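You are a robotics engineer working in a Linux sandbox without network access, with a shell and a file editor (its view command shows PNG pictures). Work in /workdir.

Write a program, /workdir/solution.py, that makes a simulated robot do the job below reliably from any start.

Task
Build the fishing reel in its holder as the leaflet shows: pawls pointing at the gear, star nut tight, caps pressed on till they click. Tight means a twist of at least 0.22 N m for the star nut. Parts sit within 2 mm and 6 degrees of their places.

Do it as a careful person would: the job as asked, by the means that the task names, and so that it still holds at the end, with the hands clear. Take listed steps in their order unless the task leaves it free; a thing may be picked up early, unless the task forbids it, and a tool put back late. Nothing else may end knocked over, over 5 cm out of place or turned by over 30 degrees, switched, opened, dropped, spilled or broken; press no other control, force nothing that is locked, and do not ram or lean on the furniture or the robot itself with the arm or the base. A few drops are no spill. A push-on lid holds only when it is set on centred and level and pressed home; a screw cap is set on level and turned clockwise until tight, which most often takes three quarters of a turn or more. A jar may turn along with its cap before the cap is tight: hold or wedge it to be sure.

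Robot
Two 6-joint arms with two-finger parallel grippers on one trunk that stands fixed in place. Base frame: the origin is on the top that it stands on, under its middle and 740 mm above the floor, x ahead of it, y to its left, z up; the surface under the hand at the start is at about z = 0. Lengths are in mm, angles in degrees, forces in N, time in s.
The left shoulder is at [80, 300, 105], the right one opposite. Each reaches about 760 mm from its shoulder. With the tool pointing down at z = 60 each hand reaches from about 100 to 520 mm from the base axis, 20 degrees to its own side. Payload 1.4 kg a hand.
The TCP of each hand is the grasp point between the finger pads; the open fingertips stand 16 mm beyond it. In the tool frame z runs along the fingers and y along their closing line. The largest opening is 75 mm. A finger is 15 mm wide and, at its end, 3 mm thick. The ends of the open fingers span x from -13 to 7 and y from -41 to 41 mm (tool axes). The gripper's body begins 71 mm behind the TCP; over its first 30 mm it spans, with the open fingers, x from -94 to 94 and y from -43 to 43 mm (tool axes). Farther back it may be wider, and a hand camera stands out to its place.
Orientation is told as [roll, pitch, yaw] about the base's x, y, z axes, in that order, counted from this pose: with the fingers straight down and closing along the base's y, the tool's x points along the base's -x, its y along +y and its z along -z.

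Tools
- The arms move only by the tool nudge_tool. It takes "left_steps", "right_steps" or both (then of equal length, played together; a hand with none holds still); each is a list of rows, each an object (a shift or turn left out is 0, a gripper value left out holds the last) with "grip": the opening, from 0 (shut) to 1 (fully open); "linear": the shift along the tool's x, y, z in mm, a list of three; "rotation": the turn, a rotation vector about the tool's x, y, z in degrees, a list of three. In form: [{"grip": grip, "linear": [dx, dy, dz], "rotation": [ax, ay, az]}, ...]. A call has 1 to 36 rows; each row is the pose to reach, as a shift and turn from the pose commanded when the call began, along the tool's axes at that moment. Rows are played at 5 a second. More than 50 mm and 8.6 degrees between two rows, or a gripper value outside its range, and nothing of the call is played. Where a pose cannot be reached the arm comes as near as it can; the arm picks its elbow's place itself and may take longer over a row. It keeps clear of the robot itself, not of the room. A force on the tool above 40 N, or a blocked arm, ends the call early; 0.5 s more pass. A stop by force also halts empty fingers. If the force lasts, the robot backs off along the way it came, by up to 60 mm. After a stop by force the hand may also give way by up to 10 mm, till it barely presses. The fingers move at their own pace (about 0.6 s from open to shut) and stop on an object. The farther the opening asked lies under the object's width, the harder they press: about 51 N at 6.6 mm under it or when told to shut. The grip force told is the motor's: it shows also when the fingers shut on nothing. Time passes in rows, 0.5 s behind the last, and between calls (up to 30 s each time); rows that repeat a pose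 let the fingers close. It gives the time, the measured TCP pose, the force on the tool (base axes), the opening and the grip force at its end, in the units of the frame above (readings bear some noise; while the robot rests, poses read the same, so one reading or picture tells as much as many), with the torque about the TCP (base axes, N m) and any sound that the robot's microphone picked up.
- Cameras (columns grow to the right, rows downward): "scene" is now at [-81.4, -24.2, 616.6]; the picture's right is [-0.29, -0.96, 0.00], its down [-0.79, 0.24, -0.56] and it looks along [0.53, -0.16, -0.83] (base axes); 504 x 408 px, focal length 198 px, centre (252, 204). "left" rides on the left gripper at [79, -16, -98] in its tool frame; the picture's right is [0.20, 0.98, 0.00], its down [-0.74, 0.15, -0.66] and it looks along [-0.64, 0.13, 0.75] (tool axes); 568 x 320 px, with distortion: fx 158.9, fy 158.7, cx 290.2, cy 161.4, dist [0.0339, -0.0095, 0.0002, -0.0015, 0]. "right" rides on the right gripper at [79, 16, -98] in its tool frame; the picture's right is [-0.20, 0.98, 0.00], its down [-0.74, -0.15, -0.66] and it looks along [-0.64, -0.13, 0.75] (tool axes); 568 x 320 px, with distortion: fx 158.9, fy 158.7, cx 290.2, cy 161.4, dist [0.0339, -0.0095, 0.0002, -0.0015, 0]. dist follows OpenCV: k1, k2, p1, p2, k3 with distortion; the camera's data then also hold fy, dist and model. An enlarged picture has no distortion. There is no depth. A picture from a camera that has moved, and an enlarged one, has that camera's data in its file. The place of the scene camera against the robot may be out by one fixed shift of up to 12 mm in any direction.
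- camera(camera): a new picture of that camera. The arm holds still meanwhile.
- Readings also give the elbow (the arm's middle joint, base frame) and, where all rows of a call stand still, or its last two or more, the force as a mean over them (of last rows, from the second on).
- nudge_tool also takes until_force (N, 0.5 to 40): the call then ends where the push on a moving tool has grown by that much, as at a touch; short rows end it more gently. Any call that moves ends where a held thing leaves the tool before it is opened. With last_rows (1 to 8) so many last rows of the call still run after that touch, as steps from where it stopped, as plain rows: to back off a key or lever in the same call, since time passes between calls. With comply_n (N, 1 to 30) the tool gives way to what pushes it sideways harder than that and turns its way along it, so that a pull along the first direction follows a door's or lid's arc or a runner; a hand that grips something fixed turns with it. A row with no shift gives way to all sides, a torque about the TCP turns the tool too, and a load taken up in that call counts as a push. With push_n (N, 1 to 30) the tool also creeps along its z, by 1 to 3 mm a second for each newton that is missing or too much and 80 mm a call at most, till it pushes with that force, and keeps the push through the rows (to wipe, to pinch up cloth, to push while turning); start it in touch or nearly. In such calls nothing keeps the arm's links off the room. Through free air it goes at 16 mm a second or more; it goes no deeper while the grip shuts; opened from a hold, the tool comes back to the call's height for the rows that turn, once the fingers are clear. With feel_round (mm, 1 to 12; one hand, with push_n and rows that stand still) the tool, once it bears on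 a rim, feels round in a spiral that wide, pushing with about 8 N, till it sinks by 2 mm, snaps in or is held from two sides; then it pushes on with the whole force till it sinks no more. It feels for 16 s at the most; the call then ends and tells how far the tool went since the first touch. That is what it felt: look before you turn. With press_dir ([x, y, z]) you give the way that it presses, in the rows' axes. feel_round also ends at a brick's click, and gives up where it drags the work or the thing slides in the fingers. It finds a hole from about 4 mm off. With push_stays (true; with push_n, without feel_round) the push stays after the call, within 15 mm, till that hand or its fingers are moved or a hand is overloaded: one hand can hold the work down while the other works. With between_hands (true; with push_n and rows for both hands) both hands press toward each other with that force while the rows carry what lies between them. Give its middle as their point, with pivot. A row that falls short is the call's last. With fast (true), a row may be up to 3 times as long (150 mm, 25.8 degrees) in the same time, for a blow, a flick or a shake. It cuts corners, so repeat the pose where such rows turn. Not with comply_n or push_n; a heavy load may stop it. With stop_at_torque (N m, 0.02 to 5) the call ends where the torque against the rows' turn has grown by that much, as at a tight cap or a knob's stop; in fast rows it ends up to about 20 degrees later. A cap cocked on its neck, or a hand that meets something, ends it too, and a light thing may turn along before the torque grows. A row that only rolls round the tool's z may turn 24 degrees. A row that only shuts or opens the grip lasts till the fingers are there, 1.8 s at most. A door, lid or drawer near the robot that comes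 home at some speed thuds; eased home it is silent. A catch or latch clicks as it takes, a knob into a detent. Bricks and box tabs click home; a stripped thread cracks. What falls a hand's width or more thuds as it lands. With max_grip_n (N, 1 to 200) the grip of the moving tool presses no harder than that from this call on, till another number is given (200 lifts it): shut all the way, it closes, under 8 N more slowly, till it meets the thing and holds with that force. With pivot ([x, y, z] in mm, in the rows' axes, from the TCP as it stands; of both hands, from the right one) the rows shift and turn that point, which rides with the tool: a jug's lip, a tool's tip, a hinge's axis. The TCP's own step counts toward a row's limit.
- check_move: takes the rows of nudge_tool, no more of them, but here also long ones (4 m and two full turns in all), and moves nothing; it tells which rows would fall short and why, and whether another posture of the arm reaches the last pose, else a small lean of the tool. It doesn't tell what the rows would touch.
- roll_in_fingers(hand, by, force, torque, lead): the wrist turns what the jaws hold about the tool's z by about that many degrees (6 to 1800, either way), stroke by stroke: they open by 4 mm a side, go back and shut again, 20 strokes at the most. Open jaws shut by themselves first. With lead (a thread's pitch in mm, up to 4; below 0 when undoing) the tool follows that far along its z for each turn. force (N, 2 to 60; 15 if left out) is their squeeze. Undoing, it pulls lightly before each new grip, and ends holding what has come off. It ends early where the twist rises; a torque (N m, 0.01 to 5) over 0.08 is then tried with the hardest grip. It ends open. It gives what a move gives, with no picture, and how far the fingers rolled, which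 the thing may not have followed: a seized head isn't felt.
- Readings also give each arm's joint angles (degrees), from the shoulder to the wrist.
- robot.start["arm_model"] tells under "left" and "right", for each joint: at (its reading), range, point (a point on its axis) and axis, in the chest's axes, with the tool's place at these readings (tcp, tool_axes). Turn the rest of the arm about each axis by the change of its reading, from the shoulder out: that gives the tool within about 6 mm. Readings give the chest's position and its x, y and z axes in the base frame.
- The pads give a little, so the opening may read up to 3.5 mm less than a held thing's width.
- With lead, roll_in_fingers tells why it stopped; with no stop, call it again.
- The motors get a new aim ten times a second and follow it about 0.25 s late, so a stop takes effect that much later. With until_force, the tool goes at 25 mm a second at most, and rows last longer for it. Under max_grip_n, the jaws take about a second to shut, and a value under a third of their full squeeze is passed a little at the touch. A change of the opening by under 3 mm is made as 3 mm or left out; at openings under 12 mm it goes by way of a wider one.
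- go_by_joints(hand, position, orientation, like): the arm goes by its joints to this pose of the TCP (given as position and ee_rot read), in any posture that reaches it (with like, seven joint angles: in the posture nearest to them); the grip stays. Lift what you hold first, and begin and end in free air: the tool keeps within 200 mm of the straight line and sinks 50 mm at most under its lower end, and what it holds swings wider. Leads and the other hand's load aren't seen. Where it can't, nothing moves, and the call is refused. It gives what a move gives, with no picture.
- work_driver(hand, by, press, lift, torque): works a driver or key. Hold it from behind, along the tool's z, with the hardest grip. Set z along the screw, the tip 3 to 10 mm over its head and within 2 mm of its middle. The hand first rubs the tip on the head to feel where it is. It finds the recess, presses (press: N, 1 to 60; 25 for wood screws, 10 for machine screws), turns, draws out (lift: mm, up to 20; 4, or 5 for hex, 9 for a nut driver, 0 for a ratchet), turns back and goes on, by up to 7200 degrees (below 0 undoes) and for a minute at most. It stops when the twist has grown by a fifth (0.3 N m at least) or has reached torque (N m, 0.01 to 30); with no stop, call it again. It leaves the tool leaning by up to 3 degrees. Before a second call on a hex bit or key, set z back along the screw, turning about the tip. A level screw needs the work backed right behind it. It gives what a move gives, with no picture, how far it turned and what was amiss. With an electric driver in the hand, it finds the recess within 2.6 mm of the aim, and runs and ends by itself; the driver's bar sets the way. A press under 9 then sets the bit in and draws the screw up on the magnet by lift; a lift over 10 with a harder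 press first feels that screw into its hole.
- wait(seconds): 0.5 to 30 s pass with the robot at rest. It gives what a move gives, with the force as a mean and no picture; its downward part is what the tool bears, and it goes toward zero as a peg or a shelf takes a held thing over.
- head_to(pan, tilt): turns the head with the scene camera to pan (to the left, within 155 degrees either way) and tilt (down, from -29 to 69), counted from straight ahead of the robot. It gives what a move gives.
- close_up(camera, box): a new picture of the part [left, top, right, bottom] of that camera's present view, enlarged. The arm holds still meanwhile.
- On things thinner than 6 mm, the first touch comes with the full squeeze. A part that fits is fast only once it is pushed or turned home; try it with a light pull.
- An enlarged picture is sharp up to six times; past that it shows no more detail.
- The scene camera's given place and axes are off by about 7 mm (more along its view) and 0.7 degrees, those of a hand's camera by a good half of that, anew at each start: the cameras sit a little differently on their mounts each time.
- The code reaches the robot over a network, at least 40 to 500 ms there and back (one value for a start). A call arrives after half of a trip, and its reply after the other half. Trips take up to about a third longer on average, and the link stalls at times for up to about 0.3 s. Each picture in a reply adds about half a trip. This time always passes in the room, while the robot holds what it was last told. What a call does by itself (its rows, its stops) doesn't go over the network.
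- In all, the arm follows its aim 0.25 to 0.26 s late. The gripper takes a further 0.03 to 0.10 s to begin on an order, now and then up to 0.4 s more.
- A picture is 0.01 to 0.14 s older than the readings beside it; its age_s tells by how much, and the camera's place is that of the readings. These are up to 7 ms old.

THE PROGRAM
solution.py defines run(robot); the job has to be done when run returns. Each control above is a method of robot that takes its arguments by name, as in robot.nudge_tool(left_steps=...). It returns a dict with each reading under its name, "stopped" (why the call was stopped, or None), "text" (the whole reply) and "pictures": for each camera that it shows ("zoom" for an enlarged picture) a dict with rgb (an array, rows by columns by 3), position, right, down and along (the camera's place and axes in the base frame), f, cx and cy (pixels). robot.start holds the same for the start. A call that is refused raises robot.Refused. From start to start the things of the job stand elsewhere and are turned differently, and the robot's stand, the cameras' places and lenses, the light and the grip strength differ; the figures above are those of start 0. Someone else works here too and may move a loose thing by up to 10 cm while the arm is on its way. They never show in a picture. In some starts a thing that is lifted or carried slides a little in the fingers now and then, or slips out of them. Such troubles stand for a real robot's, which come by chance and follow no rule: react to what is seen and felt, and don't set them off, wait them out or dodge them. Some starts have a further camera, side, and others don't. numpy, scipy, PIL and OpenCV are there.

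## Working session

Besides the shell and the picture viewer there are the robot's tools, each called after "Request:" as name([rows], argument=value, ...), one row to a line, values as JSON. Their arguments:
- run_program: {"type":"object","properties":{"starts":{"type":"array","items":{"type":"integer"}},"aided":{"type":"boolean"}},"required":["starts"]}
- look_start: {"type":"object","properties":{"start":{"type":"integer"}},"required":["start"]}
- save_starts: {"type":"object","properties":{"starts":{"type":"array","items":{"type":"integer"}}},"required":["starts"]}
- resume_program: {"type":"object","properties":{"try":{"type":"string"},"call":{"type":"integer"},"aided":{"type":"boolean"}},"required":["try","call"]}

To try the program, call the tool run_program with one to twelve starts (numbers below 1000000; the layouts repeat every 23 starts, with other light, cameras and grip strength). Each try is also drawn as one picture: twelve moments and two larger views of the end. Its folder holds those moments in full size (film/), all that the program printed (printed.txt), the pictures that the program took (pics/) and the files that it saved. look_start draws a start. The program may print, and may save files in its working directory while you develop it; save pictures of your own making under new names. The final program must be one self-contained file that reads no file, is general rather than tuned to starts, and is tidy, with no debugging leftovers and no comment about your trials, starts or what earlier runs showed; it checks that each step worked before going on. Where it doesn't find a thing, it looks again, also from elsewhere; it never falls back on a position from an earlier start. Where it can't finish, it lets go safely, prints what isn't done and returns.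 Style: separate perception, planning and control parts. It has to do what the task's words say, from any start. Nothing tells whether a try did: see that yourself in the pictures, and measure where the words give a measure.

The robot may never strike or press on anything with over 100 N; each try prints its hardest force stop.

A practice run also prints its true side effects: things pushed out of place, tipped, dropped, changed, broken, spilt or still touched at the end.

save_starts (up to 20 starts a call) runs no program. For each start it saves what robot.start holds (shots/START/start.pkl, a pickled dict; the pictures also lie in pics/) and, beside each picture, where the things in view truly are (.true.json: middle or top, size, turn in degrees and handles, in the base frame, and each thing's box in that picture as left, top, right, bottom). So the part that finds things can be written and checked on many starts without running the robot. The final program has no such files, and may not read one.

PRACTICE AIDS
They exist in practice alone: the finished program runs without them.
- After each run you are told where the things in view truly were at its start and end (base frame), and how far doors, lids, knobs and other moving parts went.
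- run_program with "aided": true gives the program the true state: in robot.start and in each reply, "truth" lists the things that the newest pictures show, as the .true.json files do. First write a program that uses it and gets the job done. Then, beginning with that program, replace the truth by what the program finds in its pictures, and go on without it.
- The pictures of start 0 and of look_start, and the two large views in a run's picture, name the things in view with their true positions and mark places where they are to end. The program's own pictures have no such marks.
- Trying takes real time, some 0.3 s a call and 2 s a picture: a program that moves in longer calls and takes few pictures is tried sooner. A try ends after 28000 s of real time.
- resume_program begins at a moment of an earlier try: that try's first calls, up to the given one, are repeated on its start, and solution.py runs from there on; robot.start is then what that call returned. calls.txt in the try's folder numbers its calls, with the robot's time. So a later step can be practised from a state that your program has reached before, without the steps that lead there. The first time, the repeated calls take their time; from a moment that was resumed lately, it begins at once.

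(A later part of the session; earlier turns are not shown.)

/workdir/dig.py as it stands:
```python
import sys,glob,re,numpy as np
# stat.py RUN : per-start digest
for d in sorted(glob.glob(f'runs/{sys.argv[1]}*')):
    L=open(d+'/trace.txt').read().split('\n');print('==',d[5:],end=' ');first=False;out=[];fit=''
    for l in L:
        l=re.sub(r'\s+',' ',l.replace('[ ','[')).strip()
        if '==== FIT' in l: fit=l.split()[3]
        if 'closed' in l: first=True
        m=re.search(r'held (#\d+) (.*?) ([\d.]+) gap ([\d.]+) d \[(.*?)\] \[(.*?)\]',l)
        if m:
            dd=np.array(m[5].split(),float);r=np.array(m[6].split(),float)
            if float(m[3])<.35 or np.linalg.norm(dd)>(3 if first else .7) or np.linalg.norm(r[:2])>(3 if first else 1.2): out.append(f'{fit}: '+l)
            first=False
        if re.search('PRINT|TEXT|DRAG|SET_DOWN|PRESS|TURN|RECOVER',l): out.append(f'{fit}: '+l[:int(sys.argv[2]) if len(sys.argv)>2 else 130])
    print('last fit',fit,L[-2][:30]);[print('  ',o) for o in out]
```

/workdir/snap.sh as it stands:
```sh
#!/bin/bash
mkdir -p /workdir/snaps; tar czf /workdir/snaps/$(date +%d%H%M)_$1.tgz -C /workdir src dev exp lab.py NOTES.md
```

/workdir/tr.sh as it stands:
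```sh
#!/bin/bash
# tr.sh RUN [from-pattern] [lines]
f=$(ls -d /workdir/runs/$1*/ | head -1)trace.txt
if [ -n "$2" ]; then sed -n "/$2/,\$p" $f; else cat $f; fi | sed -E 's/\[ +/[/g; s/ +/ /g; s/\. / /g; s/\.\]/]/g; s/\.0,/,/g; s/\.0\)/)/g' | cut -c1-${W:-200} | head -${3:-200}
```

```bash
cd /workdir && python3 dig.py 026 125 | grep -v "isn't where it was" | cut -c1-140
```

```text
== 026_start0 last fit 12  285.3 END cpu 60.37
   9: 91.2 DRAG sleeve r 752 ('lean', 68, 'q', array([-2, 78, 32, 2, -11, 71]), 'beyond', 2, 'len', 22)
   9: 110.7 DRAG sleeve r 729 ('lean', 58, 'q', array([-3, 77, 29, 16, -9, 96]), 'beyond', 13, 'len', 45)
   9: 126.0 DRAG sleeve r 686 ('lean', 48, 'q', array([ 3, 70, 36, 27, -3, -86]), 'beyond', 13, 'len', 45)
   9: 148.7 DRAG sleeve r 645 ('lean', 40, 'q', array([ 3, 62, 46, 32, -3, -85]), 'beyond', 13, 'len', 25)
   11: 178.9 SET_DOWN right [340. -360. 0.]
   12: 195.4 DRAG handle r 701 ('lean', 52, 'q', array([ 5, 70, 35, 22, -3, -86]), 'beyond', 12, 'len', 45)
   12: 212.4 DRAG handle r 656 ('lean', 40, 'q', array([0, 62, 43, 35, -6, 98]), 'beyond', 11, 'len', 36)
   12: 256.5 SET_DOWN right [190. 60. 0.]
== 026_start10 last fit 4  142.6 END cpu 53.77
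   4: 142.6 held #14 bearing 0.81 gap 22.40 d [-5.3 -0.3 -5.9] [-2.9 4.5 -6.2] SLID from 0.63
   4: 142.6 SET_DOWN left [390. 500. 0.]
   4: 142.6 PRINT trouble the bearing can't be set down
   4: 142.6 PRINT py", line 2743, in _
   4: def _(old,s,arm,p,*a): T('SET_DOWN',arm.side,p.p);return old(s,arm,p,*a)
== 026_start11 last fit 4  164.1 END cpu 49.34
   4: 89.7 DRAG bearing r 718 ('lean', 54, 'q', array([ 7, 72, 36, 14, -1, -86]), 'beyond', 15, 'len', 45)
   4: 107.4 DRAG bearing r 675 ('lean', 42, 'q', array([ 8, 68, 35, 32, 0, -86]), 'beyond', 15, 'len', 45)
   4: 139.1 SET_DOWN left [260. -20. 0.]
== 026_start12 last fit 4  422.8 END cpu 68.14
   4: 118.1 SET_DOWN left [300. 80. 0.]
   4: 145.8 DRAG bearing r 749 ('lean', 62, 'q', array([20, 81, 24, 15, -4, -88]), 'beyond', 3, 'len', 22)
   4: 166.0 DRAG bearing r 749 ('lean', 62, 'q', array([20, 81, 24, 15, -4, -88]), 'beyond', 2, 'len', 22)
   4: 179.7 DRAG bearing r 750 None
   4: 190.0 DRAG bearing r 750 None
   4: 190.0 DRAG bearing r 750 ('lean', 64, 'q', array([17, 78, 32, 8, 8, -94]), 'beyond', 3, 'len', 45)
   4: 190.0 DRAG blocker of bearing back plate
   4: 207.2 held #35 back plate 0.60 gap 11.20 d [-1.2 0.1 3.4] [0.1 0.4 -0. ] wide 0.47
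   4: 207.2 SET_DOWN left [390. 470. 0.]
   4: 223.2 DRAG bearing r 750 ('lean', 64, 'q', array([17, 79, 30, 9, 9, -94]), 'beyond', 3, 'len', 45)
   4: 240.2 DRAG bearing r 748 ('lean', 64, 'q', array([17, 78, 31, 9, 9, -94]), 'beyond', 2, 'len', 45)
   4: 260.8 DRAG bearing r 747 ('lean', 64, 'q', array([17, 78, 33, 8, 9, -94]), 'beyond', 2, 'len', 45)
   4: 281.5 DRAG bearing r 747 ('lean', 64, 'q', array([17, 77, 34, 8, 9, -94]), 'beyond', 3, 'len', 45)
   4: 301.6 DRAG bearing r 746 ('lean', 62, 'q', array([15, 79, 29, 14, -10, 95]), 'beyond', 3, 'len', 45)
   4: 331.6 DRAG bearing r 736 ('lean', 62, 'q', array([15, 79, 28, 13, -9, 95]), 'beyond', 15, 'len', 45)
   4: 349.4 DRAG bearing r 684 ('lean', 48, 'q', array([22, 72, 31, 32, -3, -86]), 'beyond', 15, 'len', 45)
   4: 394.9 SET_DOWN left [260. 10. 0.]
== 026_start14 last fit 8  167.5 END cpu 48.96
   8: 78.8 DRAG pressure plate r 745 ('lean', 59, 'q', array([-1, 79, 29, 11, 2, 86]), 'beyond', 3, 'len', 45)
   8: 94.7 DRAG pressure plate r 742 ('lean', 59, 'q', array([-1, 76, 33, 9, 2, 86]), 'beyond', 2, 'len', 45)
   8: 113.9 DRAG pressure plate r 703 ('lean', 52, 'q', array([-1, 74, 32, 21, 1, 86]), 'beyond', 20, 'len', 45)
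   8: 134.5 DRAG pressure plate r 662 ('lean', 39, 'q', array([ 5, 66, 39, 34, 4, -98]), 'beyond', 20, 'len', 42)
== 026_start15 last fit 12  118.9 END cpu 44.19
   11: 60.1 DRAG spindle cap r 707 ('lean', 50, 'q', array([-11, 72, 33, 23, -2, -87]), 'beyond', 12, 'len', 45)
   11: 76.5 DRAG spindle cap r 663 ('lean', 39, 'q', array([-10, 63, 42, 32, -2, -86]), 'beyond', 12, 'len', 43)
== 026_start16 last fit 4  139.1 END cpu 48.58
   4: 139.1 SET_DOWN left [250. 0. 0.]
   4: 139.1 PRINT trouble the bearing can't be set down
   4: 139.1 PRINT py", line 2743, in _
   4: def _(old,s,arm,p,*a): T('SET_DOWN',arm.side,p.p);return old(s,arm,p,*a)
== 026_start18 last fit 11  234.7 END cpu 54.62
   11: 124.0 DRAG spindle cap r 776 ('lean', 68, 'q', array([-4, 81, 28, 0, 7, -93]), 'beyond', 2, 'len', 22)
   11: 141.1 DRAG spindle cap r 747 ('lean', 62, 'q', array([-9, 77, 31, 6, 1, 89]), 'beyond', 12, 'len', 44)
   11: 175.8 DRAG spindle cap r 704 ('lean', 50, 'q', array([-9, 70, 35, 20, 0, 88]), 'beyond', 12, 'len', 45)
   11: 196.9 DRAG spindle cap r 664 ('lean', 40, 'q', array([-2, 63, 42, 30, 3, -96]), 'beyond', 12, 'len', 44)
== 026_start20 last fit 11  161.4 END cpu 53.34
   11: 92.7 DRAG spindle cap r 727 ('lean', 59, 'q', array([ 0, 76, 33, 11, -3, -87]), 'beyond', 12, 'len', 45)
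   11: 109.2 DRAG spindle cap r 680 ('lean', 46, 'q', array([ 0, 69, 34, 30, -2, -85]), 'beyond', 12, 'len', 45)
   11: 141.6 SET_DOWN right [440. -380. 0.]
== 026_start4 last fit 0   69.9 END cpu 31.86
   0: 69.9 held #13 back plate 0.00 gap 10.60 d [10101.9 -2499.5 -17731.3] [0. 0. 0.] wide 0.00
   0: 69.9 SET_DOWN left [370. 550. 0.]
   0: 69.9 PRINT trouble the back plate can't be set down
   0: 69.9 PRINT ine 2743, in _
   0: def _(old,s,arm,p,*a): T('SET_DOWN',arm.side,p.p);return old(s,arm,p,*a)
== 026_start7 last fit 3  191.1 END cpu 64.85
   1: 126.9 DRAG pawl r 714 ('lean', 52, 'q', array([30, 73, 32, 18, -3, -85]), 'beyond', 18, 'len', 45)
   1: 141.8 DRAG pawl r 663 ('lean', 40, 'q', array([30, 64, 41, 30, -3, -84]), 'beyond', 18, 'len', 43)
   3: 169.9 SET_DOWN left [400. 350. 0.]
== 026_start9 last fit    85.6 END cpu 52.35
```

```bash
cd /workdir && for s in 7 15; do grep "round\|scene\|travel" runs/026_start$s/trace.txt | grep -B1 -A0 "round.*\(plate\|handle\) 0" | sed -n 1,6p | cut -c1-230; done; W=130 ./tr.sh 026_start10 "PICK" 16; W=130 ./tr.sh 026_start4 "PICK" 12; for s in 9 12; do grep "^ *[0-9.]* scene" runs/026_start$s/trace.txt | tail -1 | cut -c1-900; done
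```

```text
   0.0 scene ['leaflet 0.90 [603 -63]', 'holder 0.70 [359 166]', 'star nut 0.57 [ 220 -219]', 'pressure  0.80 [166 -92]', 'handle 0.73 [316 -10]', 'handle ca 0.79 [618 228]', 'handle ca 0.80 [518 145]', 'bearing 0.72 [534 220]', '
   0.0  round #10 ['holder 0.70 [356.  166.6]', 'handle cap 0.80 [516.1 143.5]', 'handle 0.74 [326.1 298. ]', 'bearing 0.72 [470.  188.2]', 'pawl 0.61 [593.8 292.2]', 'line guard 0.52 [420.5 260.8]'] err [ 0.1  0.   0.   1.6 -0.2 
--
  35.5  travel left [[31, 512, 202]]
  40.9  round #13 ['handle 0.73 [315.  -11.2]', 'star nut 0.57 [ 220.5 -221.3]'] err [-0.  -0.  -0.1 -2.2  1.6  0.8 -9.1 -5.2  2. ]
--
  18.3  travel left [[11, 523, 208]]
  23.7  round #9 ['holder 0.59 [ 400.2 -208.4]', 'pressure plate 0.83 [ 541.8 -112.5]', 'handle cap 0.71 [423.1  -1. ]', 'spool 0.70 [ 343.7 -384.7]', 'cork washer 0.55 [ 600.7 -296.2]', 'star nut 0.47 [ 548.1 -354.2]', 'line guar
--
  89.3  travel right [[677, -373, 162]]
  93.9  round #20 ['handle 0.32 [ 814.  -388.8]'] err [-0.   0.1 -0.   1.  -0.6 -0.1  3.9  1.7  0.5]
  93.9  travel right [[684, -373, 162]]
 123.3 PICK left bearing [703.4 445 0 ] r 659 way 2 lean 47 spare 6.00
 123.3 travel left [[647, 435, 100], [681, 439, 94], [694, 442, 33]]
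 127.5 follow #12 bearing ok 0.67 490 tool [0.1 -3.4 -3.9] [-0.3 -0 -0 ] thing [-0.6 4.5] -0.00
 129.7 slide [-2.3 9.1 -7.3] miss [0.7 -1.6 1.1] 0.30 F [-3.3 -0.4 0.1] tip z 19.09
 130.9 slide [-0.7 1.5 -7.1] miss [0.5 0.8 -1.8] 0.20 F [4.5 0.7 -0.4] tip z 10.14
 130.9 follow #13 bearing ok 0.62 466 tool [0.9 -1.5 -1.4] [-0 -0 -0.1] thing [-0.1 0.5] -0.00
 132.7 slide [-1.5 1.2 3.2] miss [0.2 -0.3 -4.5] 0.30 F [3.1 0.7 -1.5] tip z 7.52
 133.9 slide [-0.2 0.3 4.4] miss [0.3 0.7 -3.8] 0.30 F [3.2 0.5 -0.6] tip z 8.23
 135.2 slide [-0.3 -0.7 -3.5] miss [-0.1 -1 -0.9] 0.30 F [4.5 0.9 0.2] tip z 3.94
 136.9 slide [0.1 1 -6.5] miss [0.9 -0.7 2.7] 0.50 F [3.8 0 1 ] tip z 0.14
 136.9 felt 0.13
 138.1 slide [-0.9 0.7 0.8] miss [0.7 0.3 3.6] 0.40 F [-4.4 -1.3 -0.5] tip z 4.41
 139.3 slide [-0.6 -0.3 -3.6] miss [0.4 -0.2 1.4] 0.20 F [-2.4 -0.7 0.5] tip z 2.16
 139.3 TRUTH ball bearing (700, 453, 4) 67.00
 141.0 closed 22.40 57.00
 141.0 TRUTH ball bearing (700, 453, 13) 67.00 tilt 1
 56.8 PICK left back plate [784.7 302.6 0 ] r 724 way 1 lean 70 spare 6.00
 56.8 travel left [[773, 302, 111]]
 59.5 follow #11 back plate ok 0.32 895 tool [-1.3 0.3 -3.7] [0.1 0.1 0.1] thing [0.2 -0.4] -0.50
 60.8 slide [3.8 1.7 5.4] miss [-0.9 -2.1 1.2] 0.20 F [-4.6 0 -0.8] tip z 101.21
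 61.8 slide [0.9 2 -7.2] miss [-0 0.7 -3.3] 0.10 F [-0.3 -0.5 0.8] tip z 90.74
 61.8 follow #12 back plate ok 0.31 921 tool [0.7 -0.4 -0.1] [0 0 0.1] thing [-0.2 0.1] -1.80
 63.1 slide [-0.9 0.2 3.4] miss [-0.8 0.6 -5.9] 0.50 F [7.3 0.5 0 ] tip z 88.15
 64.1 slide [0.8 -0.6 5.7] miss [-0.1 -1.1 0.1] 0.20 F [7.1 0.1 0.8] tip z 94.07
 65.9 slide [0.1 1.1 -30.1] miss [-0.5 3.1 -3.6] 0.40 F [1.3 -0.3 0.8] tip z 60.36
 66.9 slide [0.5 -3 -0.4] miss [-0.6 0.7 0.1] 0.30 F [-1.5 -0.3 1.3] tip z 60.12
 68.3 closed 10.60 53.00
 68.3 TRUTH reel back plate (789, 308, 64) -43.00 tilt 1
  49.5 scene ['leaflet 0.89 [ 554 -114]', 'holder 0.68 [360 161]', 'washer re 0.37 [-57 327]', 'back plat 0.46 [291 383]', 'spool 0.71 [166  74]', 'washer re 0.65 [434  21]', 'cork wash 0.65 [434  21]', 'pressure  0.81 [106 -55]', 'spindle c 0.77 [  33 -104]', 'handle 0.74 [ 290 -210]', 'handle ca 0.78 [530 171]', 'handle ca 0.77 [503 120]', 'star nut 0.59 [ 201 -129]', 'handle 0.66 [ 76 -19]', 'pressure  0.44 [790 447]', 'sleeve 0.73 [334 -88]', 'line guar 0.61 [497 330]', 'bearing 0.68 [429 328]', 'bearing 0.60 [660 301]', 'pawl 0.58 [538 376]', 'pawl 0.53 [613 431]', 'sleeve 0.32 [310 322]']
  61.3 scene ['leaflet 0.92 [571  -4]', 'pressure  0.74 [ 315 -160]', 'sleeve 0.77 [233 194]', 'handle ca 0.83 [519 209]', 'holder 0.71 [363 230]', 'back plat 0.67 [646 417]', 'spool 0.73 [150 110]', 'star nut 0.59 [279 -78]', 'handle 0.74 [337 -45]', 'handle 0.74 [168 279]', 'line guar 0.59 [503 446]', 'bearing 0.61 [774 519]', 'pawl 0.56 [543 499]', 'pawl 0.55 [588 568]', 'line guar 0.38 [ 92 377]', 'washer re 0.71 [401  53]', 'cork wash 0.71 [401  53]', 'pressure  0.30 [253 243]', 'spindle c 0.81 [ 212 -212]', 'pressure  0.49 [775 309]', 'handle ca 0.80 [480 293]', 'bearing 0.66 [687 259]']
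```

```bash
cd /workdir && wc -l src/*.py && ./snap.sh ctx8a && cat src/70_job.py
```

```text
    16 src/00_head.py
   122 src/10_geometry.py
    78 src/15_kinematics.py
   271 src/20_solids.py
   187 src/25_parts.py
   261 src/30_vision.py
    43 src/35_cameras.py
   228 src/40_finding.py
   142 src/42_scene.py
   196 src/45_hand_eye.py
   356 src/55_planning.py
   215 src/60_control.py
   565 src/70_job.py
  2680 total

# ======================================================================================================
# Control: the steps of the job
# ======================================================================================================

PARKED, ASIDE = (100, 220, 205, 26), (0, 200, 205, 26)
WORST_PLAN = 9.0
LIGHT_PUSH, FIRM_PUSH = 3.0, 27.0
SLIDING = (0.7, 0.3, 4.0), (0.7, 6.0, 4.0)
FREE_TWIST, TIGHT_TWIST = 0.14, 0.42


class Stuck(Exception):
    """The job can't go on."""


class Bench:
    """The robot at the table: looking, travelling, taking things up and setting them down."""

    def __init__(self, robot):
        self.robot = robot
        self.scene = Scene()
        self.arms = [Arm(robot, side) for side in SIDES]
        self.overhead = Camera(robot, "scene")
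        self.has_head = "head pan, tilt" in robot.start
        self.last_places = {}

    def other(self, arm):
        return self.arms[1 - self.arms.index(arm)]

    def room(self, arm, but=()):
        return Room(self.scene, arm.posture, self.other(arm).posture, but)

    def station(self, arm, direction, reach, height, lean):
        direction *= arm.linkage.sign
        return arm.linkage.solve(Pose(flat(arm.linkage.base) + reach * heading(direction) + height * UP,
                                      tool_axes(direction, lean)))[0]

    def go(self, arm, joints, opening=None):
        """Takes an arm to joint readings by a free way."""
        other = self.other(arm)
        if arm.load is None and other.load is None and not self.is_parked(other):
            self.park(other)
        load = (arm.load.kind.shape, arm.grasp.part) if arm.load else None
        path = self.room(arm).route(joints, max(arm.gap, opening or 0), load)
        if path is None:
            raise Trouble("no free way for the arm")
        arm.travel(path, opening, 30.0 if load else 42.0)

    def is_parked(self, arm):
        return np.abs(arm.posture.read - self.station(arm, *PARKED)).max() < 6

    def park(self, arm, station=PARKED):
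        path = self.room(arm).route(self.station(arm, *station), arm.gap)
        if path is None:
            raise Trouble("no free way for the arm")
        arm.travel(path)

    def start(self):
        """Looks over the table with the arms as they stand and with the arms drawn aside."""
        calibrated = [arm.eye.calibrate() for arm in self.arms]
        self.survey()
        for arm, done in zip(self.arms, calibrated):
            if done:
                arm.eye.look_round(self.scene, flat(arm.tool.p) * [0.9, 0.7, 0], 250.0)
            lifted = Pose(flat(arm.tool.p) + max(arm.tool.p[2], 180) * UP, rot_y(-20) @ arm.tool.R)
            arm.travel([arm.posture.nearest_joints(lifted)[0], self.station(arm, *ASIDE)])
            arm.aim_known = False
            done = done or arm.eye.calibrate()
            arm.travel([self.station(arm, *PARKED)])
            if not (done or arm.eye.calibrate()):
                raise Stuck("the fingertips don't show in the hand's camera")
        self.survey()

    def survey(self):
        cells = CELLS[::3, ::3].reshape(-1, 3)
        cells = cells[within_reach(cells)]
        blockers = [(MAST, Pose())] + [blocker for arm in self.arms for blocker in arm.posture.blockers()]
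        for pan in (-30, 30) if self.has_head else (0,):
            if self.has_head:
                self.robot.head_to(pan=pan, tilt=57)
                pose = camera_pose(self.robot.camera(camera="scene")["pictures"]["scene"])
                pictures = self.overhead.take(pose, cells[cells[:, 1] * np.sign(pan) > -200], 4.5)
            else:
                pictures = self.overhead.take(self.overhead.told, cells, 6.0)
            head = [] if self.has_head else [(HEAD, Pose())]
            self.scene.survey(View.stitched(pictures, camera_pose(pictures[0]), blockers + head))

    def inspect(self, arm, point, reach=70.0):
        """Goes to look at a place from near by; returns the things that were seen there."""
        joints = viewpoint(self.room(arm), point, reach)
        if joints is None:
            raise Trouble("no place to look from")
        self.go(arm, joints, 50.0)
        return arm.eye.look_round(self.scene, flat(point), reach)

    def search(self, kind):
        """A loose thing of a kind. If none is known, it is looked for where it was last, then all over the table."""
        for _ in self.looks(kind):
            if self.scene.loose(kind):
                return self.scene.loose(kind)[0]
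        raise Stuck(f"no {kind.name} is to be seen")

    def looks(self, kind):
        """Takes one look after the other, and pauses after each."""
        yield
        if kind in self.last_places:
            yield self.glance(self.last_places.pop(kind))
        for _ in range(2):
            self.scene.searched[:] = False
            for station in (PARKED, ASIDE):
                for arm in self.arms:
                    self.park(arm, station)
                yield self.survey()
            while (point := self.scene.least_searched()) is not None:
                self.scene.searched |= np.linalg.norm(CELLS - point, axis=2) < 130
                yield self.glance(point)

    def glance(self, point):
        for arm in sorted(self.arms, key=lambda arm: abs(arm.linkage.reach_to(point) - 350)):
            with contextlib.suppress(Trouble):
                return self.inspect(arm, point, 170.0)

    def confirm(self, arm, thing):
        """Goes to look at a thing from near by, and returns it as it is found there."""
        seen = self.inspect(arm, thing.middle, 70.0 + thing.kind.shape.radius / 2)
        seen = [other for other in self.scene.loose(thing.kind) if other in seen and other.merit > 0.38]
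        if not seen:
            self.forget(thing)
            raise Trouble(f"the {thing.kind.name} isn't where it was")
        return min(seen, key=lambda other: norm(other.pose.p - thing.pose.p))

    def sight(self, arm, thing, zoom=4.0, **options):
        """Finds a known thing again from where the hand is."""
        view = arm.eye.view(thing.middle + min(thing.kind.shape.radius + 6, 60) * round_directions(8), zoom)
        others = [other.placed for other in self.scene.near(thing.pose.p, 100, [thing]) if other.kind is not LEAFLET]
        others += [(arm.load.kind.shape, arm.load.pose)] if arm.load else []
        return view and arm.eye.follow(view, thing, others, **options)

    def pick(self, arm, thing, grasp):
        """Takes a thing up and finds how it sits in the fingers."""
        hold, shape = grasp.hold, thing.kind.shape
        zoom = 4.5 if shape.radius < 30 else 2.5
        above = min(shape.height - hold.height, 30.0) + 10
        self.go(arm, arm.posture.nearest_joints((thing.pose @ grasp.part.inverse()).raised(above))[0], grasp.opening)
        for height, lower, play in ((above, above - 6, 3.0), (above - 6, 4.0, 1.0)):
            if not self.sight(arm, thing, zoom, play=play):
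                raise Trouble(f"the {thing.kind.name} isn't where it was")
            target = thing.pose @ grasp.part.inverse()
            arm.settle(target.raised(height), within=grasp.spare / 2, tries=2)
            arm.slide(target.raised(lower))
        touched = hold.floor is not None and arm.touch_down(target.raised(hold.floor - hold.height))
        if touched:
            arm.posture.felt(lowest_point(hand_shape(round(arm.gap)), arm.tool), thing.pose.p[2] + hold.floor)
        if not touched or hold.height > hold.floor:
            arm.settle(target, within=1.0, tries=2)
        else:
            arm.relax()
        arm.close(hold.force)
        if not -4.5 < arm.gap - hold.width < 2.5:
            arm.open(grasp.opening)
            arm.slide(arm.tool.raised(above))
            raise Trouble(f"the fingers missed the {thing.kind.name}")
        part = arm.tool.inverse() @ thing.pose
        part = part.turned(turn_onto(part.axis, part.axis * [1, 0, 1]), part((0, 0, hold.height + 4)))
        grasp.part = part.shifted([0, -part((0, 0, hold.height + 4))[1], 0])
        arm.load, arm.grasp, thing.state = thing, grasp, HELD
        arm.slide(arm.tool.raised(12))
        self.check_load(arm, (1.5, 0.4, 0.4 if touched else 0.9), (0.7, 0.7, 5))

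    def check_load(self, arm, shift=(0.3, 0.15, 0.15), turn=(0.3, 0.3, 1.0), view=None):
        """Looks how the load sits in the fingers now."""
        kind, grasp = arm.load.kind, arm.grasp
        view = view or self.grip_view(arm)
        others = [(other.kind.shape, arm.tool.inverse() @ other.pose) for other in self.scene.near(arm.tool.p, 50)]
        fit, slid = (arm.eye.held(view, kind, grasp.part, *doubt, others) for doubt in ((shift, turn), SLIDING))
        grasp.part = slid.pose if slid.score > max(fit.score + 0.12, 0.3) else fit.pose
        arm.load.pose = arm.tool @ grasp.part

    def grip_view(self, arm):
        shape = arm.load.kind.shape
        return arm.eye.view(arm.tool([(0, 0, FINGERTIP)]), 4.0 if shape.radius < 30 else 2.0)

    def forget(self, thing):
        """Gives up the idea of where a thing is; it will be looked for around there first."""
        self.scene.things = [other for other in self.scene.things if other is not thing]
        self.last_places[thing.kind] = flat(thing.pose.p)

    def put_aside(self, arm):
        """Sets the load down on some free place."""
        for spot in free_spots(self.scene, arm.load, arm.linkage, arm.load.pose.p):
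            if settings_of(self.room(arm), arm.load.kind, arm.grasp, Pose(spot), 10, 0, turns=ALL_WAYS):
                return self.set_down(arm, Pose(spot), ALL_WAYS)
        raise Stuck(f"there is no free place for the {arm.load.kind.name}")

    def carry_to(self, arm, thing, spots, suits=lambda pose: True):
        """Sets a thing down on the first of some spots where that can be done, turned so that it suits."""
        room = self.room(arm)
        if not any(crowding(room, thing, grasp) < math.inf for _, grasp in grasps_of(room, thing, LONG_LEANS)):
            return False
        for spot in spots:
            turns = with_twins(thing.kind, [turn for turn in thing.kind.yaws(45) if suits(Pose(spot, rot_z(turn)))])
            plan = turns and plan_move(room, thing, Pose(spot), 10, 0, LONG_LEANS, turns)
            if plan:
                self.pick(arm, thing, plan[1])
                self.set_down(arm, Pose(spot), turns)
                return True
        return False

    def draw_in(self, arm, thing):
        """Draws a far thing nearer over the table, stroke by stroke; tells whether there was room for a stroke."""
        for count in range(6):
            stroke = arm.linkage.reach_to(thing.pose.p) > EASY_REACH and plan_stroke(self.room(arm, [thing]), thing)
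            if not stroke:
                return count > 0
            self.go(arm, arm.posture.nearest_joints(stroke.poses(thing)[0].raised(22))[0], 0.0)
            for height in (14, 7):
                if not self.sight(arm, thing, 3.5):
                    raise Trouble(f"the {thing.kind.name} isn't where it was")
                arm.settle(stroke.poses(thing)[0].raised(height), within=1.5, tries=2)
            for tool in stroke.poses(thing)[::2]:
                arm.slide(tool, 5.0, free=False, push=LIGHT_PUSH)
            arm.slide(arm.tool.raised(20), free=False)
            thing.pose, thing.unsure = thing.pose.shifted(0.7 * stroke.shift), 12.0
            if not self.sight(arm, thing, 3.0, yaw_play=15.0):
                break
        return True

    def in_the_way(self, arm, thing):
        """The loose thing that most keeps a hand from taking or drawing a thing, or None."""
        loose = [other for other in self.scene.near(thing.pose.p, 260, [thing]) if other.state == LOOSE and other.kind is not WASHER]
        room = self.room(arm, loose)
        grasp = next((grasp for _, grasp in grasps_of(room, thing, LONG_LEANS) if crowding(room, thing, grasp) < math.inf), None)
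        stroke = None if grasp else plan_stroke(self.room(arm, loose + [thing]), thing)
        tools = [thing.pose @ grasp.part.inverse()] if grasp else stroke.poses(thing) if stroke else []
        shapes = hand_shape(round(grasp.opening) if grasp else 0), camera_shape(arm.linkage.sign)

        def distance(other):
            points = other.pose(other.kind.shape.cloud)
            return min([FAR] + [shape.distances(tool.inverse()(points)).min() for tool in tools for shape in shapes])

        return min((other for other in loose if distance(other) < 25), key=distance, default=None)

    def make_handy(self, arm, thing, goal, suits=lambda pose: True, away_from=None, depth=0):
        """Takes one step toward having a thing where it suits: carries it, draws it in, or clears its neighbour away."""
        def spots(reach):
            return free_spots(self.scene, thing, arm.linkage, goal, reach, away_from)[:6]

        far = arm.linkage.reach_to(thing.pose.p) > 590
        if self.carry_to(arm, thing, spots(320), suits) or far and self.carry_to(arm, thing, spots(480)) or self.draw_in(arm, thing):
            return
        blocker = self.in_the_way(arm, thing)
        if blocker is None or depth > 2:
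            raise Trouble(f"the {thing.kind.name} can't be taken")
        helper = min(self.arms, key=lambda arm: arm.linkage.reach_to(blocker.pose.p))
        self.make_handy(helper, self.confirm(helper, blocker), goal, away_from=thing.pose.p, depth=depth + 1)

    def set_down(self, arm, place, turns=None):
        """Sets the load down on the table."""
        setting = settings_of(self.room(arm), arm.load.kind, arm.grasp, place, 10, 0, turns=turns)
        if setting is None:
            raise Trouble(f"the {arm.load.kind.name} can't be set down")
        place = place @ Pose(R=rot_z(setting.turn))
        self.go(arm, arm.posture.nearest_joints(place.raised(18) @ arm.grasp.part.inverse())[0])
        self.check_load(arm)
        tool = place @ arm.grasp.part.inverse()
        arm.slide(tool.raised(6))
        arm.touch_down(tool.raised(3), 12.0)
        arm.relax()
        thing = arm.load
        self.let_go(arm, LOOSE, thing.kind.shape.height)
        thing.pose, thing.unsure = Pose(flat(thing.pose.p), thing.pose.R), 3.0

    def let_go(self, arm, state, clear_of):
        """Opens the fingers and draws the hand straight up till its fingertips are above some height."""
        thing, opening = arm.load, arm.grasp.hold.width + 7
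        thing.pose, thing.state = thing.pose.levelled(), state
        arm.load = None
        arm.open(opening)
        arm.slide(arm.tool.raised(max(clear_of + 6 - arm.tool((0, 0, FINGERTIP))[2], 5)), 12.0)
        arm.grasp = None


class Builder(Bench):
    """Fits the parts one after the other."""

    def __init__(self, robot):
        super().__init__(robot)
        self.fitted, self.fitter = {}, None
        self.twist, self.tight_grips = 0.0, 0

    def seat_pose(self, seat):
        return self.scene.one(seat.base).pose @ seat.pose

    def best_plan(self, thing, seat):
        """The arm that can best bring a thing to a seat, with cost and grasp; or None."""
        plans = [(plan_move(self.room(arm), thing, self.seat_pose(seat), seat.rise, seat.drop), arm) for arm in self.arms]
        plans = [(arm, *plan) for plan, arm in plans if plan and plan[0] < WORST_PLAN]
        return min(plans, key=lambda plan: plan[1], default=None)

    def fetch(self, seat):
        """Gets a part for a seat into a hand that can fit it."""
        for _ in range(10):
            self.search(seat.kind)
            known = self.scene.loose(seat.kind)[:seat.kind.count]
            plans = {thing: self.best_plan(thing, seat) for thing in known if thing.merit > 0.8 * known[0].merit}
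            thing = min(plans, key=lambda thing: plans[thing][1] if plans[thing] else WORST_PLAN)
            arm = plans[thing][0] if plans[thing] else min(self.arms, key=lambda arm: arm.linkage.reach_to(thing.pose.p))
            thing = self.confirm(arm, thing)
            plan = self.best_plan(thing, seat)
            if plan and plan[0] is arm:
                self.pick(arm, thing, plan[2])
                return arm
            if not plan:
                self.make_handy(arm, thing, self.seat_pose(seat).p, lambda pose: self.best_plan(Thing(thing.kind, pose), seat))
        raise Trouble(f"the {seat.kind.name} can't be brought to its place")

    def sight_seat(self, arm, seat):
        """Looks at the load, the holder and the thing that carries the seat."""
        holder, base = self.scene.one(HOLDER), self.scene.one(seat.base)
        near = arm.eye.view(arm.tool([(0, 0, FINGERTIP)]), 4.0 if seat.kind.shape.radius < 30 else 2.0)
        wide = arm.eye.view([holder.middle], 1.8)
        if arm.load:
            self.check_load(arm, view=near)
            for view in (near, wide):
                view.blockers.append((arm.load.kind.shape, arm.grasp.part))
        fitted = [thing for thing in self.scene.things if thing.state == FITTED]
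        found = arm.eye.follow(wide, holder, [thing.placed for thing in fitted], 0.25, holder.unsure / 2, 0.5)
        holder.unsure = 0.4
        if base is not holder:
            others = [thing.placed for thing in fitted if thing is not base]
            found = arm.eye.follow(wide, base, others, 0.2, 0.7, 2.0) or found
            found = arm.eye.follow(near, base, others, 0.2, 0.7, 1.0) or found
        if not found:
            raise Trouble(f"the {base.kind.name} doesn't show")

    def insert(self, arm, seat):
        """Brings the load over its seat, lines it up by sight and lowers it."""
        kind = arm.load.kind
        setting = settings_of(self.room(arm), kind, arm.grasp, self.seat_pose(seat), seat.rise, seat.drop)
        if setting is None:
            self.put_aside(arm)
            raise Trouble(f"the {kind.name} has to be taken anew")

        def tool(height):
            return (self.seat_pose(seat) @ Pose(R=rot_z(setting.turn))).raised(height) @ arm.grasp.part.inverse()

        over = HOLDER_TOP + SPINDLE_TOP - self.seat_pose(seat).p[2] if seat.base is not HOLDER else seat.rise
        self.go(arm, arm.posture.nearest_joints(tool(over + 15))[0])
        if over > seat.rise:
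            self.sight_seat(arm, seat)
            arm.settle(tool(over + 8), within=2.5, tries=1)
            arm.slide(tool(seat.rise + 12), 15.0)
        arm.clicks = 0
        for attempt, (ahead, aside) in enumerate(((0, 0), (0, 0), (1, 0), (-1, 0), (0, 1), (0, -1))):
            for height in (7, 2.5) if attempt == 0 else (2.5,):
                self.sight_seat(arm, seat)
                arm.slide(tool(seat.rise + height))
            self.sight_seat(arm, seat)
            trial = flat(arm.tool.R @ [ahead, aside, 0])
            arm.settle(tool(seat.rise + 2).shifted(trial), arm.grasp.part.p)
            depth = max(seat.rise - 7, setting.short - 1)
            arm.slide(tool(depth).shifted(trial), 3.0, free=False)
            if kind is NUT or self.height_over(arm, seat) < seat.rise - 3.5:
                break
            arm.slide(tool(seat.rise + 4), free=False)
        else:
            raise Trouble(f"the {kind.name} won't go on")
        self.fitted[seat] = arm.load
        if kind is NUT:
            return arm.press(arm.tool.raised(-10), 5.0)
        lowered = arm.lower(tool(setting.short))
        if seat.firm:
            arm.press(tool(setting.short), FIRM_PUSH, 0.0 if setting.short else 8.0)
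        elif not setting.short or not lowered and self.height_over(arm, seat) > seat.drop + 3:
            arm.press(tool(setting.short), LIGHT_PUSH if self.height_over(arm, seat) < 3 else FIRM_PUSH / 2)
        arm.relax()
        thing = arm.load
        self.let_go(arm, FITTED, self.seat_pose(seat).p[2] + max(seat.rise, kind.shape.height + setting.short))
        thing.pose, thing.unsure = self.seat_pose(seat) @ Pose(R=rot_z(setting.turn)), 1.0

    def see_home(self, arm, seat):
        """Looks whether a part sits on its seat, and presses it down while it doesn't."""
        thing = self.fitted[seat]
        for tries_left in (2, 1, 0):
            off = self.measure(arm, seat)
            home = off.p[2] < 4.5 and arm.clicks if seat.kind in CLICKING else off.p[2] < (1.3 if seat.firm else 2.5)
            straight = seat.kind is not PAWL or abs(off.yaw) < 3
            if home and straight or not tries_left:
                break
            if home:
                self.straighten(arm, seat, off.yaw)
            else:
                self.press_home(arm, seat, thing)
        if not home and (off.p[2] > 3.5 or seat.kind in CLICKING):
            raise Stuck(f"the {seat.kind.name} doesn't go home")
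        thing.pose = Pose(self.seat_pose(seat).p, thing.pose.R)

    def straighten(self, arm, seat, turned):
        """Grips a pawl on its pin and turns it back."""
        pawl = self.fitted[seat]
        pawl.pose = Pose(self.seat_pose(seat).p + 1.5 * UP, pawl.pose.R)
        plan = plan_move(self.room(arm, [pawl]), pawl, self.seat_pose(seat).raised(1.5), 0, 0)
        if plan:
            grasp = plan[1]
            tool = pawl.pose @ grasp.part.inverse()
            self.go(arm, arm.posture.nearest_joints(tool.raised(14))[0], grasp.opening)
            self.sight_seat(arm, seat)
            tool = Pose(self.seat_pose(seat).p + 1.5 * UP, pawl.pose.R) @ grasp.part.inverse()
            for height in (8, 0):
                arm.settle(tool.raised(height), within=0.6)
            arm.close(200.0)
            arm.slide(arm.tool.turned(rot_z(-turned), self.seat_pose(seat).p), free=False)
            arm.open(grasp.opening)
            arm.slide(arm.tool.raised(14))

    def press_home(self, arm, seat, thing):
        """Presses on a part from above with the fingertips."""
        place = Pose(self.seat_pose(seat).p, thing.pose.R)
        clear = max(seat.rise - seat.kind.shape.height, seat.drop, thing.pose.p[2] - place.p[2]) + 8
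        tool = plan_press(self.room(arm, [thing]), seat.kind, place, clear)
        if tool is None:
            raise Stuck(f"the {seat.kind.name} can't be pressed home")
        self.go(arm, arm.posture.nearest_joints(tool.raised(clear))[0], PRESSING_GAPS[seat.kind])
        self.sight_seat(arm, seat)
        arm.settle(tool.raised(clear - 4), within=0.8)
        arm.lower(tool)
        arm.press(tool, FIRM_PUSH if seat.firm else FIRM_PUSH / 2, 8.0)
        arm.relax()
        arm.slide(tool.raised(clear), 12.0)

    def measure(self, arm, seat):
        """Looks how a part sits, from elsewhere if need be; returns its pose in its seat's frame."""
        thing = self.fitted[seat]
        place = Pose(self.seat_pose(seat).p, thing.pose.R)
        others = [other.placed for other in self.scene.things if other.state == FITTED and other is not thing]

        def hidden(eye):
            return hidden_share(thing.kind.shape, place, eye, others)

        for distance in (None, 70.0, 120.0):
            joints = distance and viewpoint(self.room(arm), thing.middle, distance, hidden)
            if joints is not None:
                self.go(arm, joints, 50.0)
            if distance or hidden(arm.tool(arm.eye.mount.p)) < 0.5:
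                self.sight_seat(arm, seat)
                fit = arm.eye.seated(thing.kind, Pose(self.seat_pose(seat).p, place.R), seat.rise + 2, others)
                if fit.score > 0.3:
                    thing.pose = Pose(flat(self.seat_pose(seat).p) + fit.pose.p[2] * UP, rot_z(fit.pose.yaw))
                    return self.seat_pose(seat).inverse() @ fit.pose
        self.forget(self.fitted.pop(seat))
        raise Trouble(f"the {seat.kind.name} isn't on its seat")

    def height_over(self, arm, seat):
        return arm.load.pose.p[2] - self.seat_pose(seat).p[2]

    def screw_on(self, arm, seat):
        """Turns the nut stroke by stroke, till it is tight in two grips."""
        nut = self.fitted[seat]
        for _ in range(40):
            if not arm.load:
                self.grip_nut(arm, seat, nut)
            self.tight_grips = self.tight_grips + 1 if self.stroke(arm, seat) else 0
            arm.relax()
            nut.pose, nut.state = Pose(flat(self.seat_pose(seat).p) + nut.pose.p[2] * UP, rot_z(nut.pose.yaw)), FITTED
            arm.load = None
            arm.open(62)
            if self.tight_grips == 2:
                self.scene.one(SPOOL).turned = True
                arm.slide(arm.tool.raised(35), 12.0)
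                if self.measure(arm, seat).p[2] > 2.5:
                    raise Stuck("the star nut jams on the thread")
                return
        raise Stuck("the star nut doesn't get tight")

    def stroke(self, arm, seat):
        """Turns the nut as far as the wrist allows, by short steps once it resists; tells whether it got tight."""
        axis = self.seat_pose(seat).p
        tool = Pose(flat(axis) + (arm.load.pose.p[2] - 1) * UP, rot_z(arm.load.pose.yaw)) @ arm.grasp.part.inverse()
        left, twists = free_swing(self.room(arm), tool, axis, arm.gap), [0.0, 0.0]
        arm.slide(tool, free=False, push=5.0)
        while left > 0 and min(twists[-2:]) < TIGHT_TWIST and twists[-1] < 1.5 * TIGHT_TWIST:
            snug = self.twist > FREE_TWIST
            step = min(left, 3 if snug else 24 if self.height_over(arm, seat) < 2.5 else 75)
            tool = tool.raised(arm.tool.p[2] - 0.3 - tool.p[2])
            if not arm.swing(tool, axis, -step, 5.0, **{} if snug else {"stop_at_torque": 0.3}):
                self.twist = TIGHT_TWIST
                return False
            tool, left = tool.turned(rot_z(-step), axis), left - step
            twists.append(arm.twist)
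            self.twist = max(arm.twist, 0.9 * self.twist)
        return twists[-1] >= TIGHT_TWIST

    def grip_nut(self, arm, seat, nut):
        """Swings the open hand back over the nut, and grips it across its points."""
        room, grasps = self.room(arm), [Grasp(SPANNER_HOLD, way, 0) for way in SPANNER_HOLD.ways]
        for _ in range(3):
            axis, yaw = nut.pose.p, nut.pose.yaw
            grasp = max(grasps, key=lambda grasp: free_swing(room, nut.pose @ grasp.part.inverse(), axis, 62))
            above = (nut.pose @ grasp.part.inverse()).raised(6)
            if norm(flat(arm.tool.p - axis)) > 15:
                self.go(arm, arm.posture.nearest_joints(above.raised(30))[0], 62)
            angle = arm.posture.read[5] - arm.posture.nearest_joints(above)[0][5]
            arm.slide(above.turned(rot_z(-angle), axis), opening=62)
            arm.swing(above.turned(rot_z(-angle), axis), axis, angle)
            self.measure(arm, seat)
            nut.pose = Pose(nut.pose.p, rot_z(yaw + wrap(nut.pose.yaw - yaw, NUT.period)))
            if abs(wrap(nut.pose.yaw - yaw)) < 8 and norm(flat(arm.tool.p - axis)) < 15:
                break
        else:
            raise Trouble("the star nut can't be gripped")
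        arm.slide(nut.pose @ grasp.part.inverse(), opening=52)
        arm.settle(nut.pose @ grasp.part.inverse(), within=0.8, tries=2)
        arm.close(200.0)
        part = arm.tool.inverse() @ nut.pose
        grasp.part = part.shifted([0, -part.p[1], 0])
        arm.load, arm.grasp, nut.state = nut, grasp, HELD

    def fit(self, seat):
        """Fits one part, and begins again where a step goes wrong."""
        for _ in range(10):
            try:
                if seat not in self.fitted:
                    self.fitter = next((arm for arm in self.arms if arm.load), None) or self.fetch(seat)
                    self.insert(self.fitter, seat)
                return (self.screw_on if seat.kind is NUT else self.see_home)(self.fitter, seat)
            except Trouble as trouble:
                print("once more:", trouble)
                for arm in [arm for arm in self.arms if arm.load]:
                    self.recover(arm, seat, isinstance(trouble, Slip))
        raise Stuck(f"the {seat.kind.name} isn't fitted")

    def recover(self, arm, seat, slipped):
        """Draws a hand up after a trouble. A part that slipped out right over its seat may be on it."""
        thing, place = arm.load, self.seat_pose(seat)
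        over_seat = norm(flat(thing.pose.p - place.p)) < 6
        if slipped or seat in self.fitted:
            arm.load = None
            if over_seat:
                self.fitted[seat], thing.state, thing.pose = thing, FITTED, Pose(place.p, rot_z(thing.pose.yaw))
            else:
                self.forget(thing)
            arm.open(arm.grasp.hold.width + 7)
        arm.slide(arm.tool.raised(max(place.p[2] + seat.rise + 12 - thing.pose.p[2], 12) if over_seat else 12), free=False)

    def finish(self):
        """Sets down what is still in a hand, and draws the arms aside."""
        for arm in sorted(self.arms, key=lambda arm: arm.load is None):
            for step in (self.put_aside, self.park) if arm.load else (self.park,):
                with contextlib.suppress(Trouble, Stuck):
                    step(arm)


def run(robot):
    builder, done = Builder(robot), 0
    try:
        builder.start()
        for seat in STEPS:
            builder.fit(seat)
            done = max(done, SEATS.index(seat) + 1)
        print("The reel is built.")
    except (Stuck, Trouble) as reason:
        print(f"Stopped: {reason}. Not done:", ", ".join(seat.kind.name for seat in SEATS[done:]))
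    finally:
        builder.finish()
```

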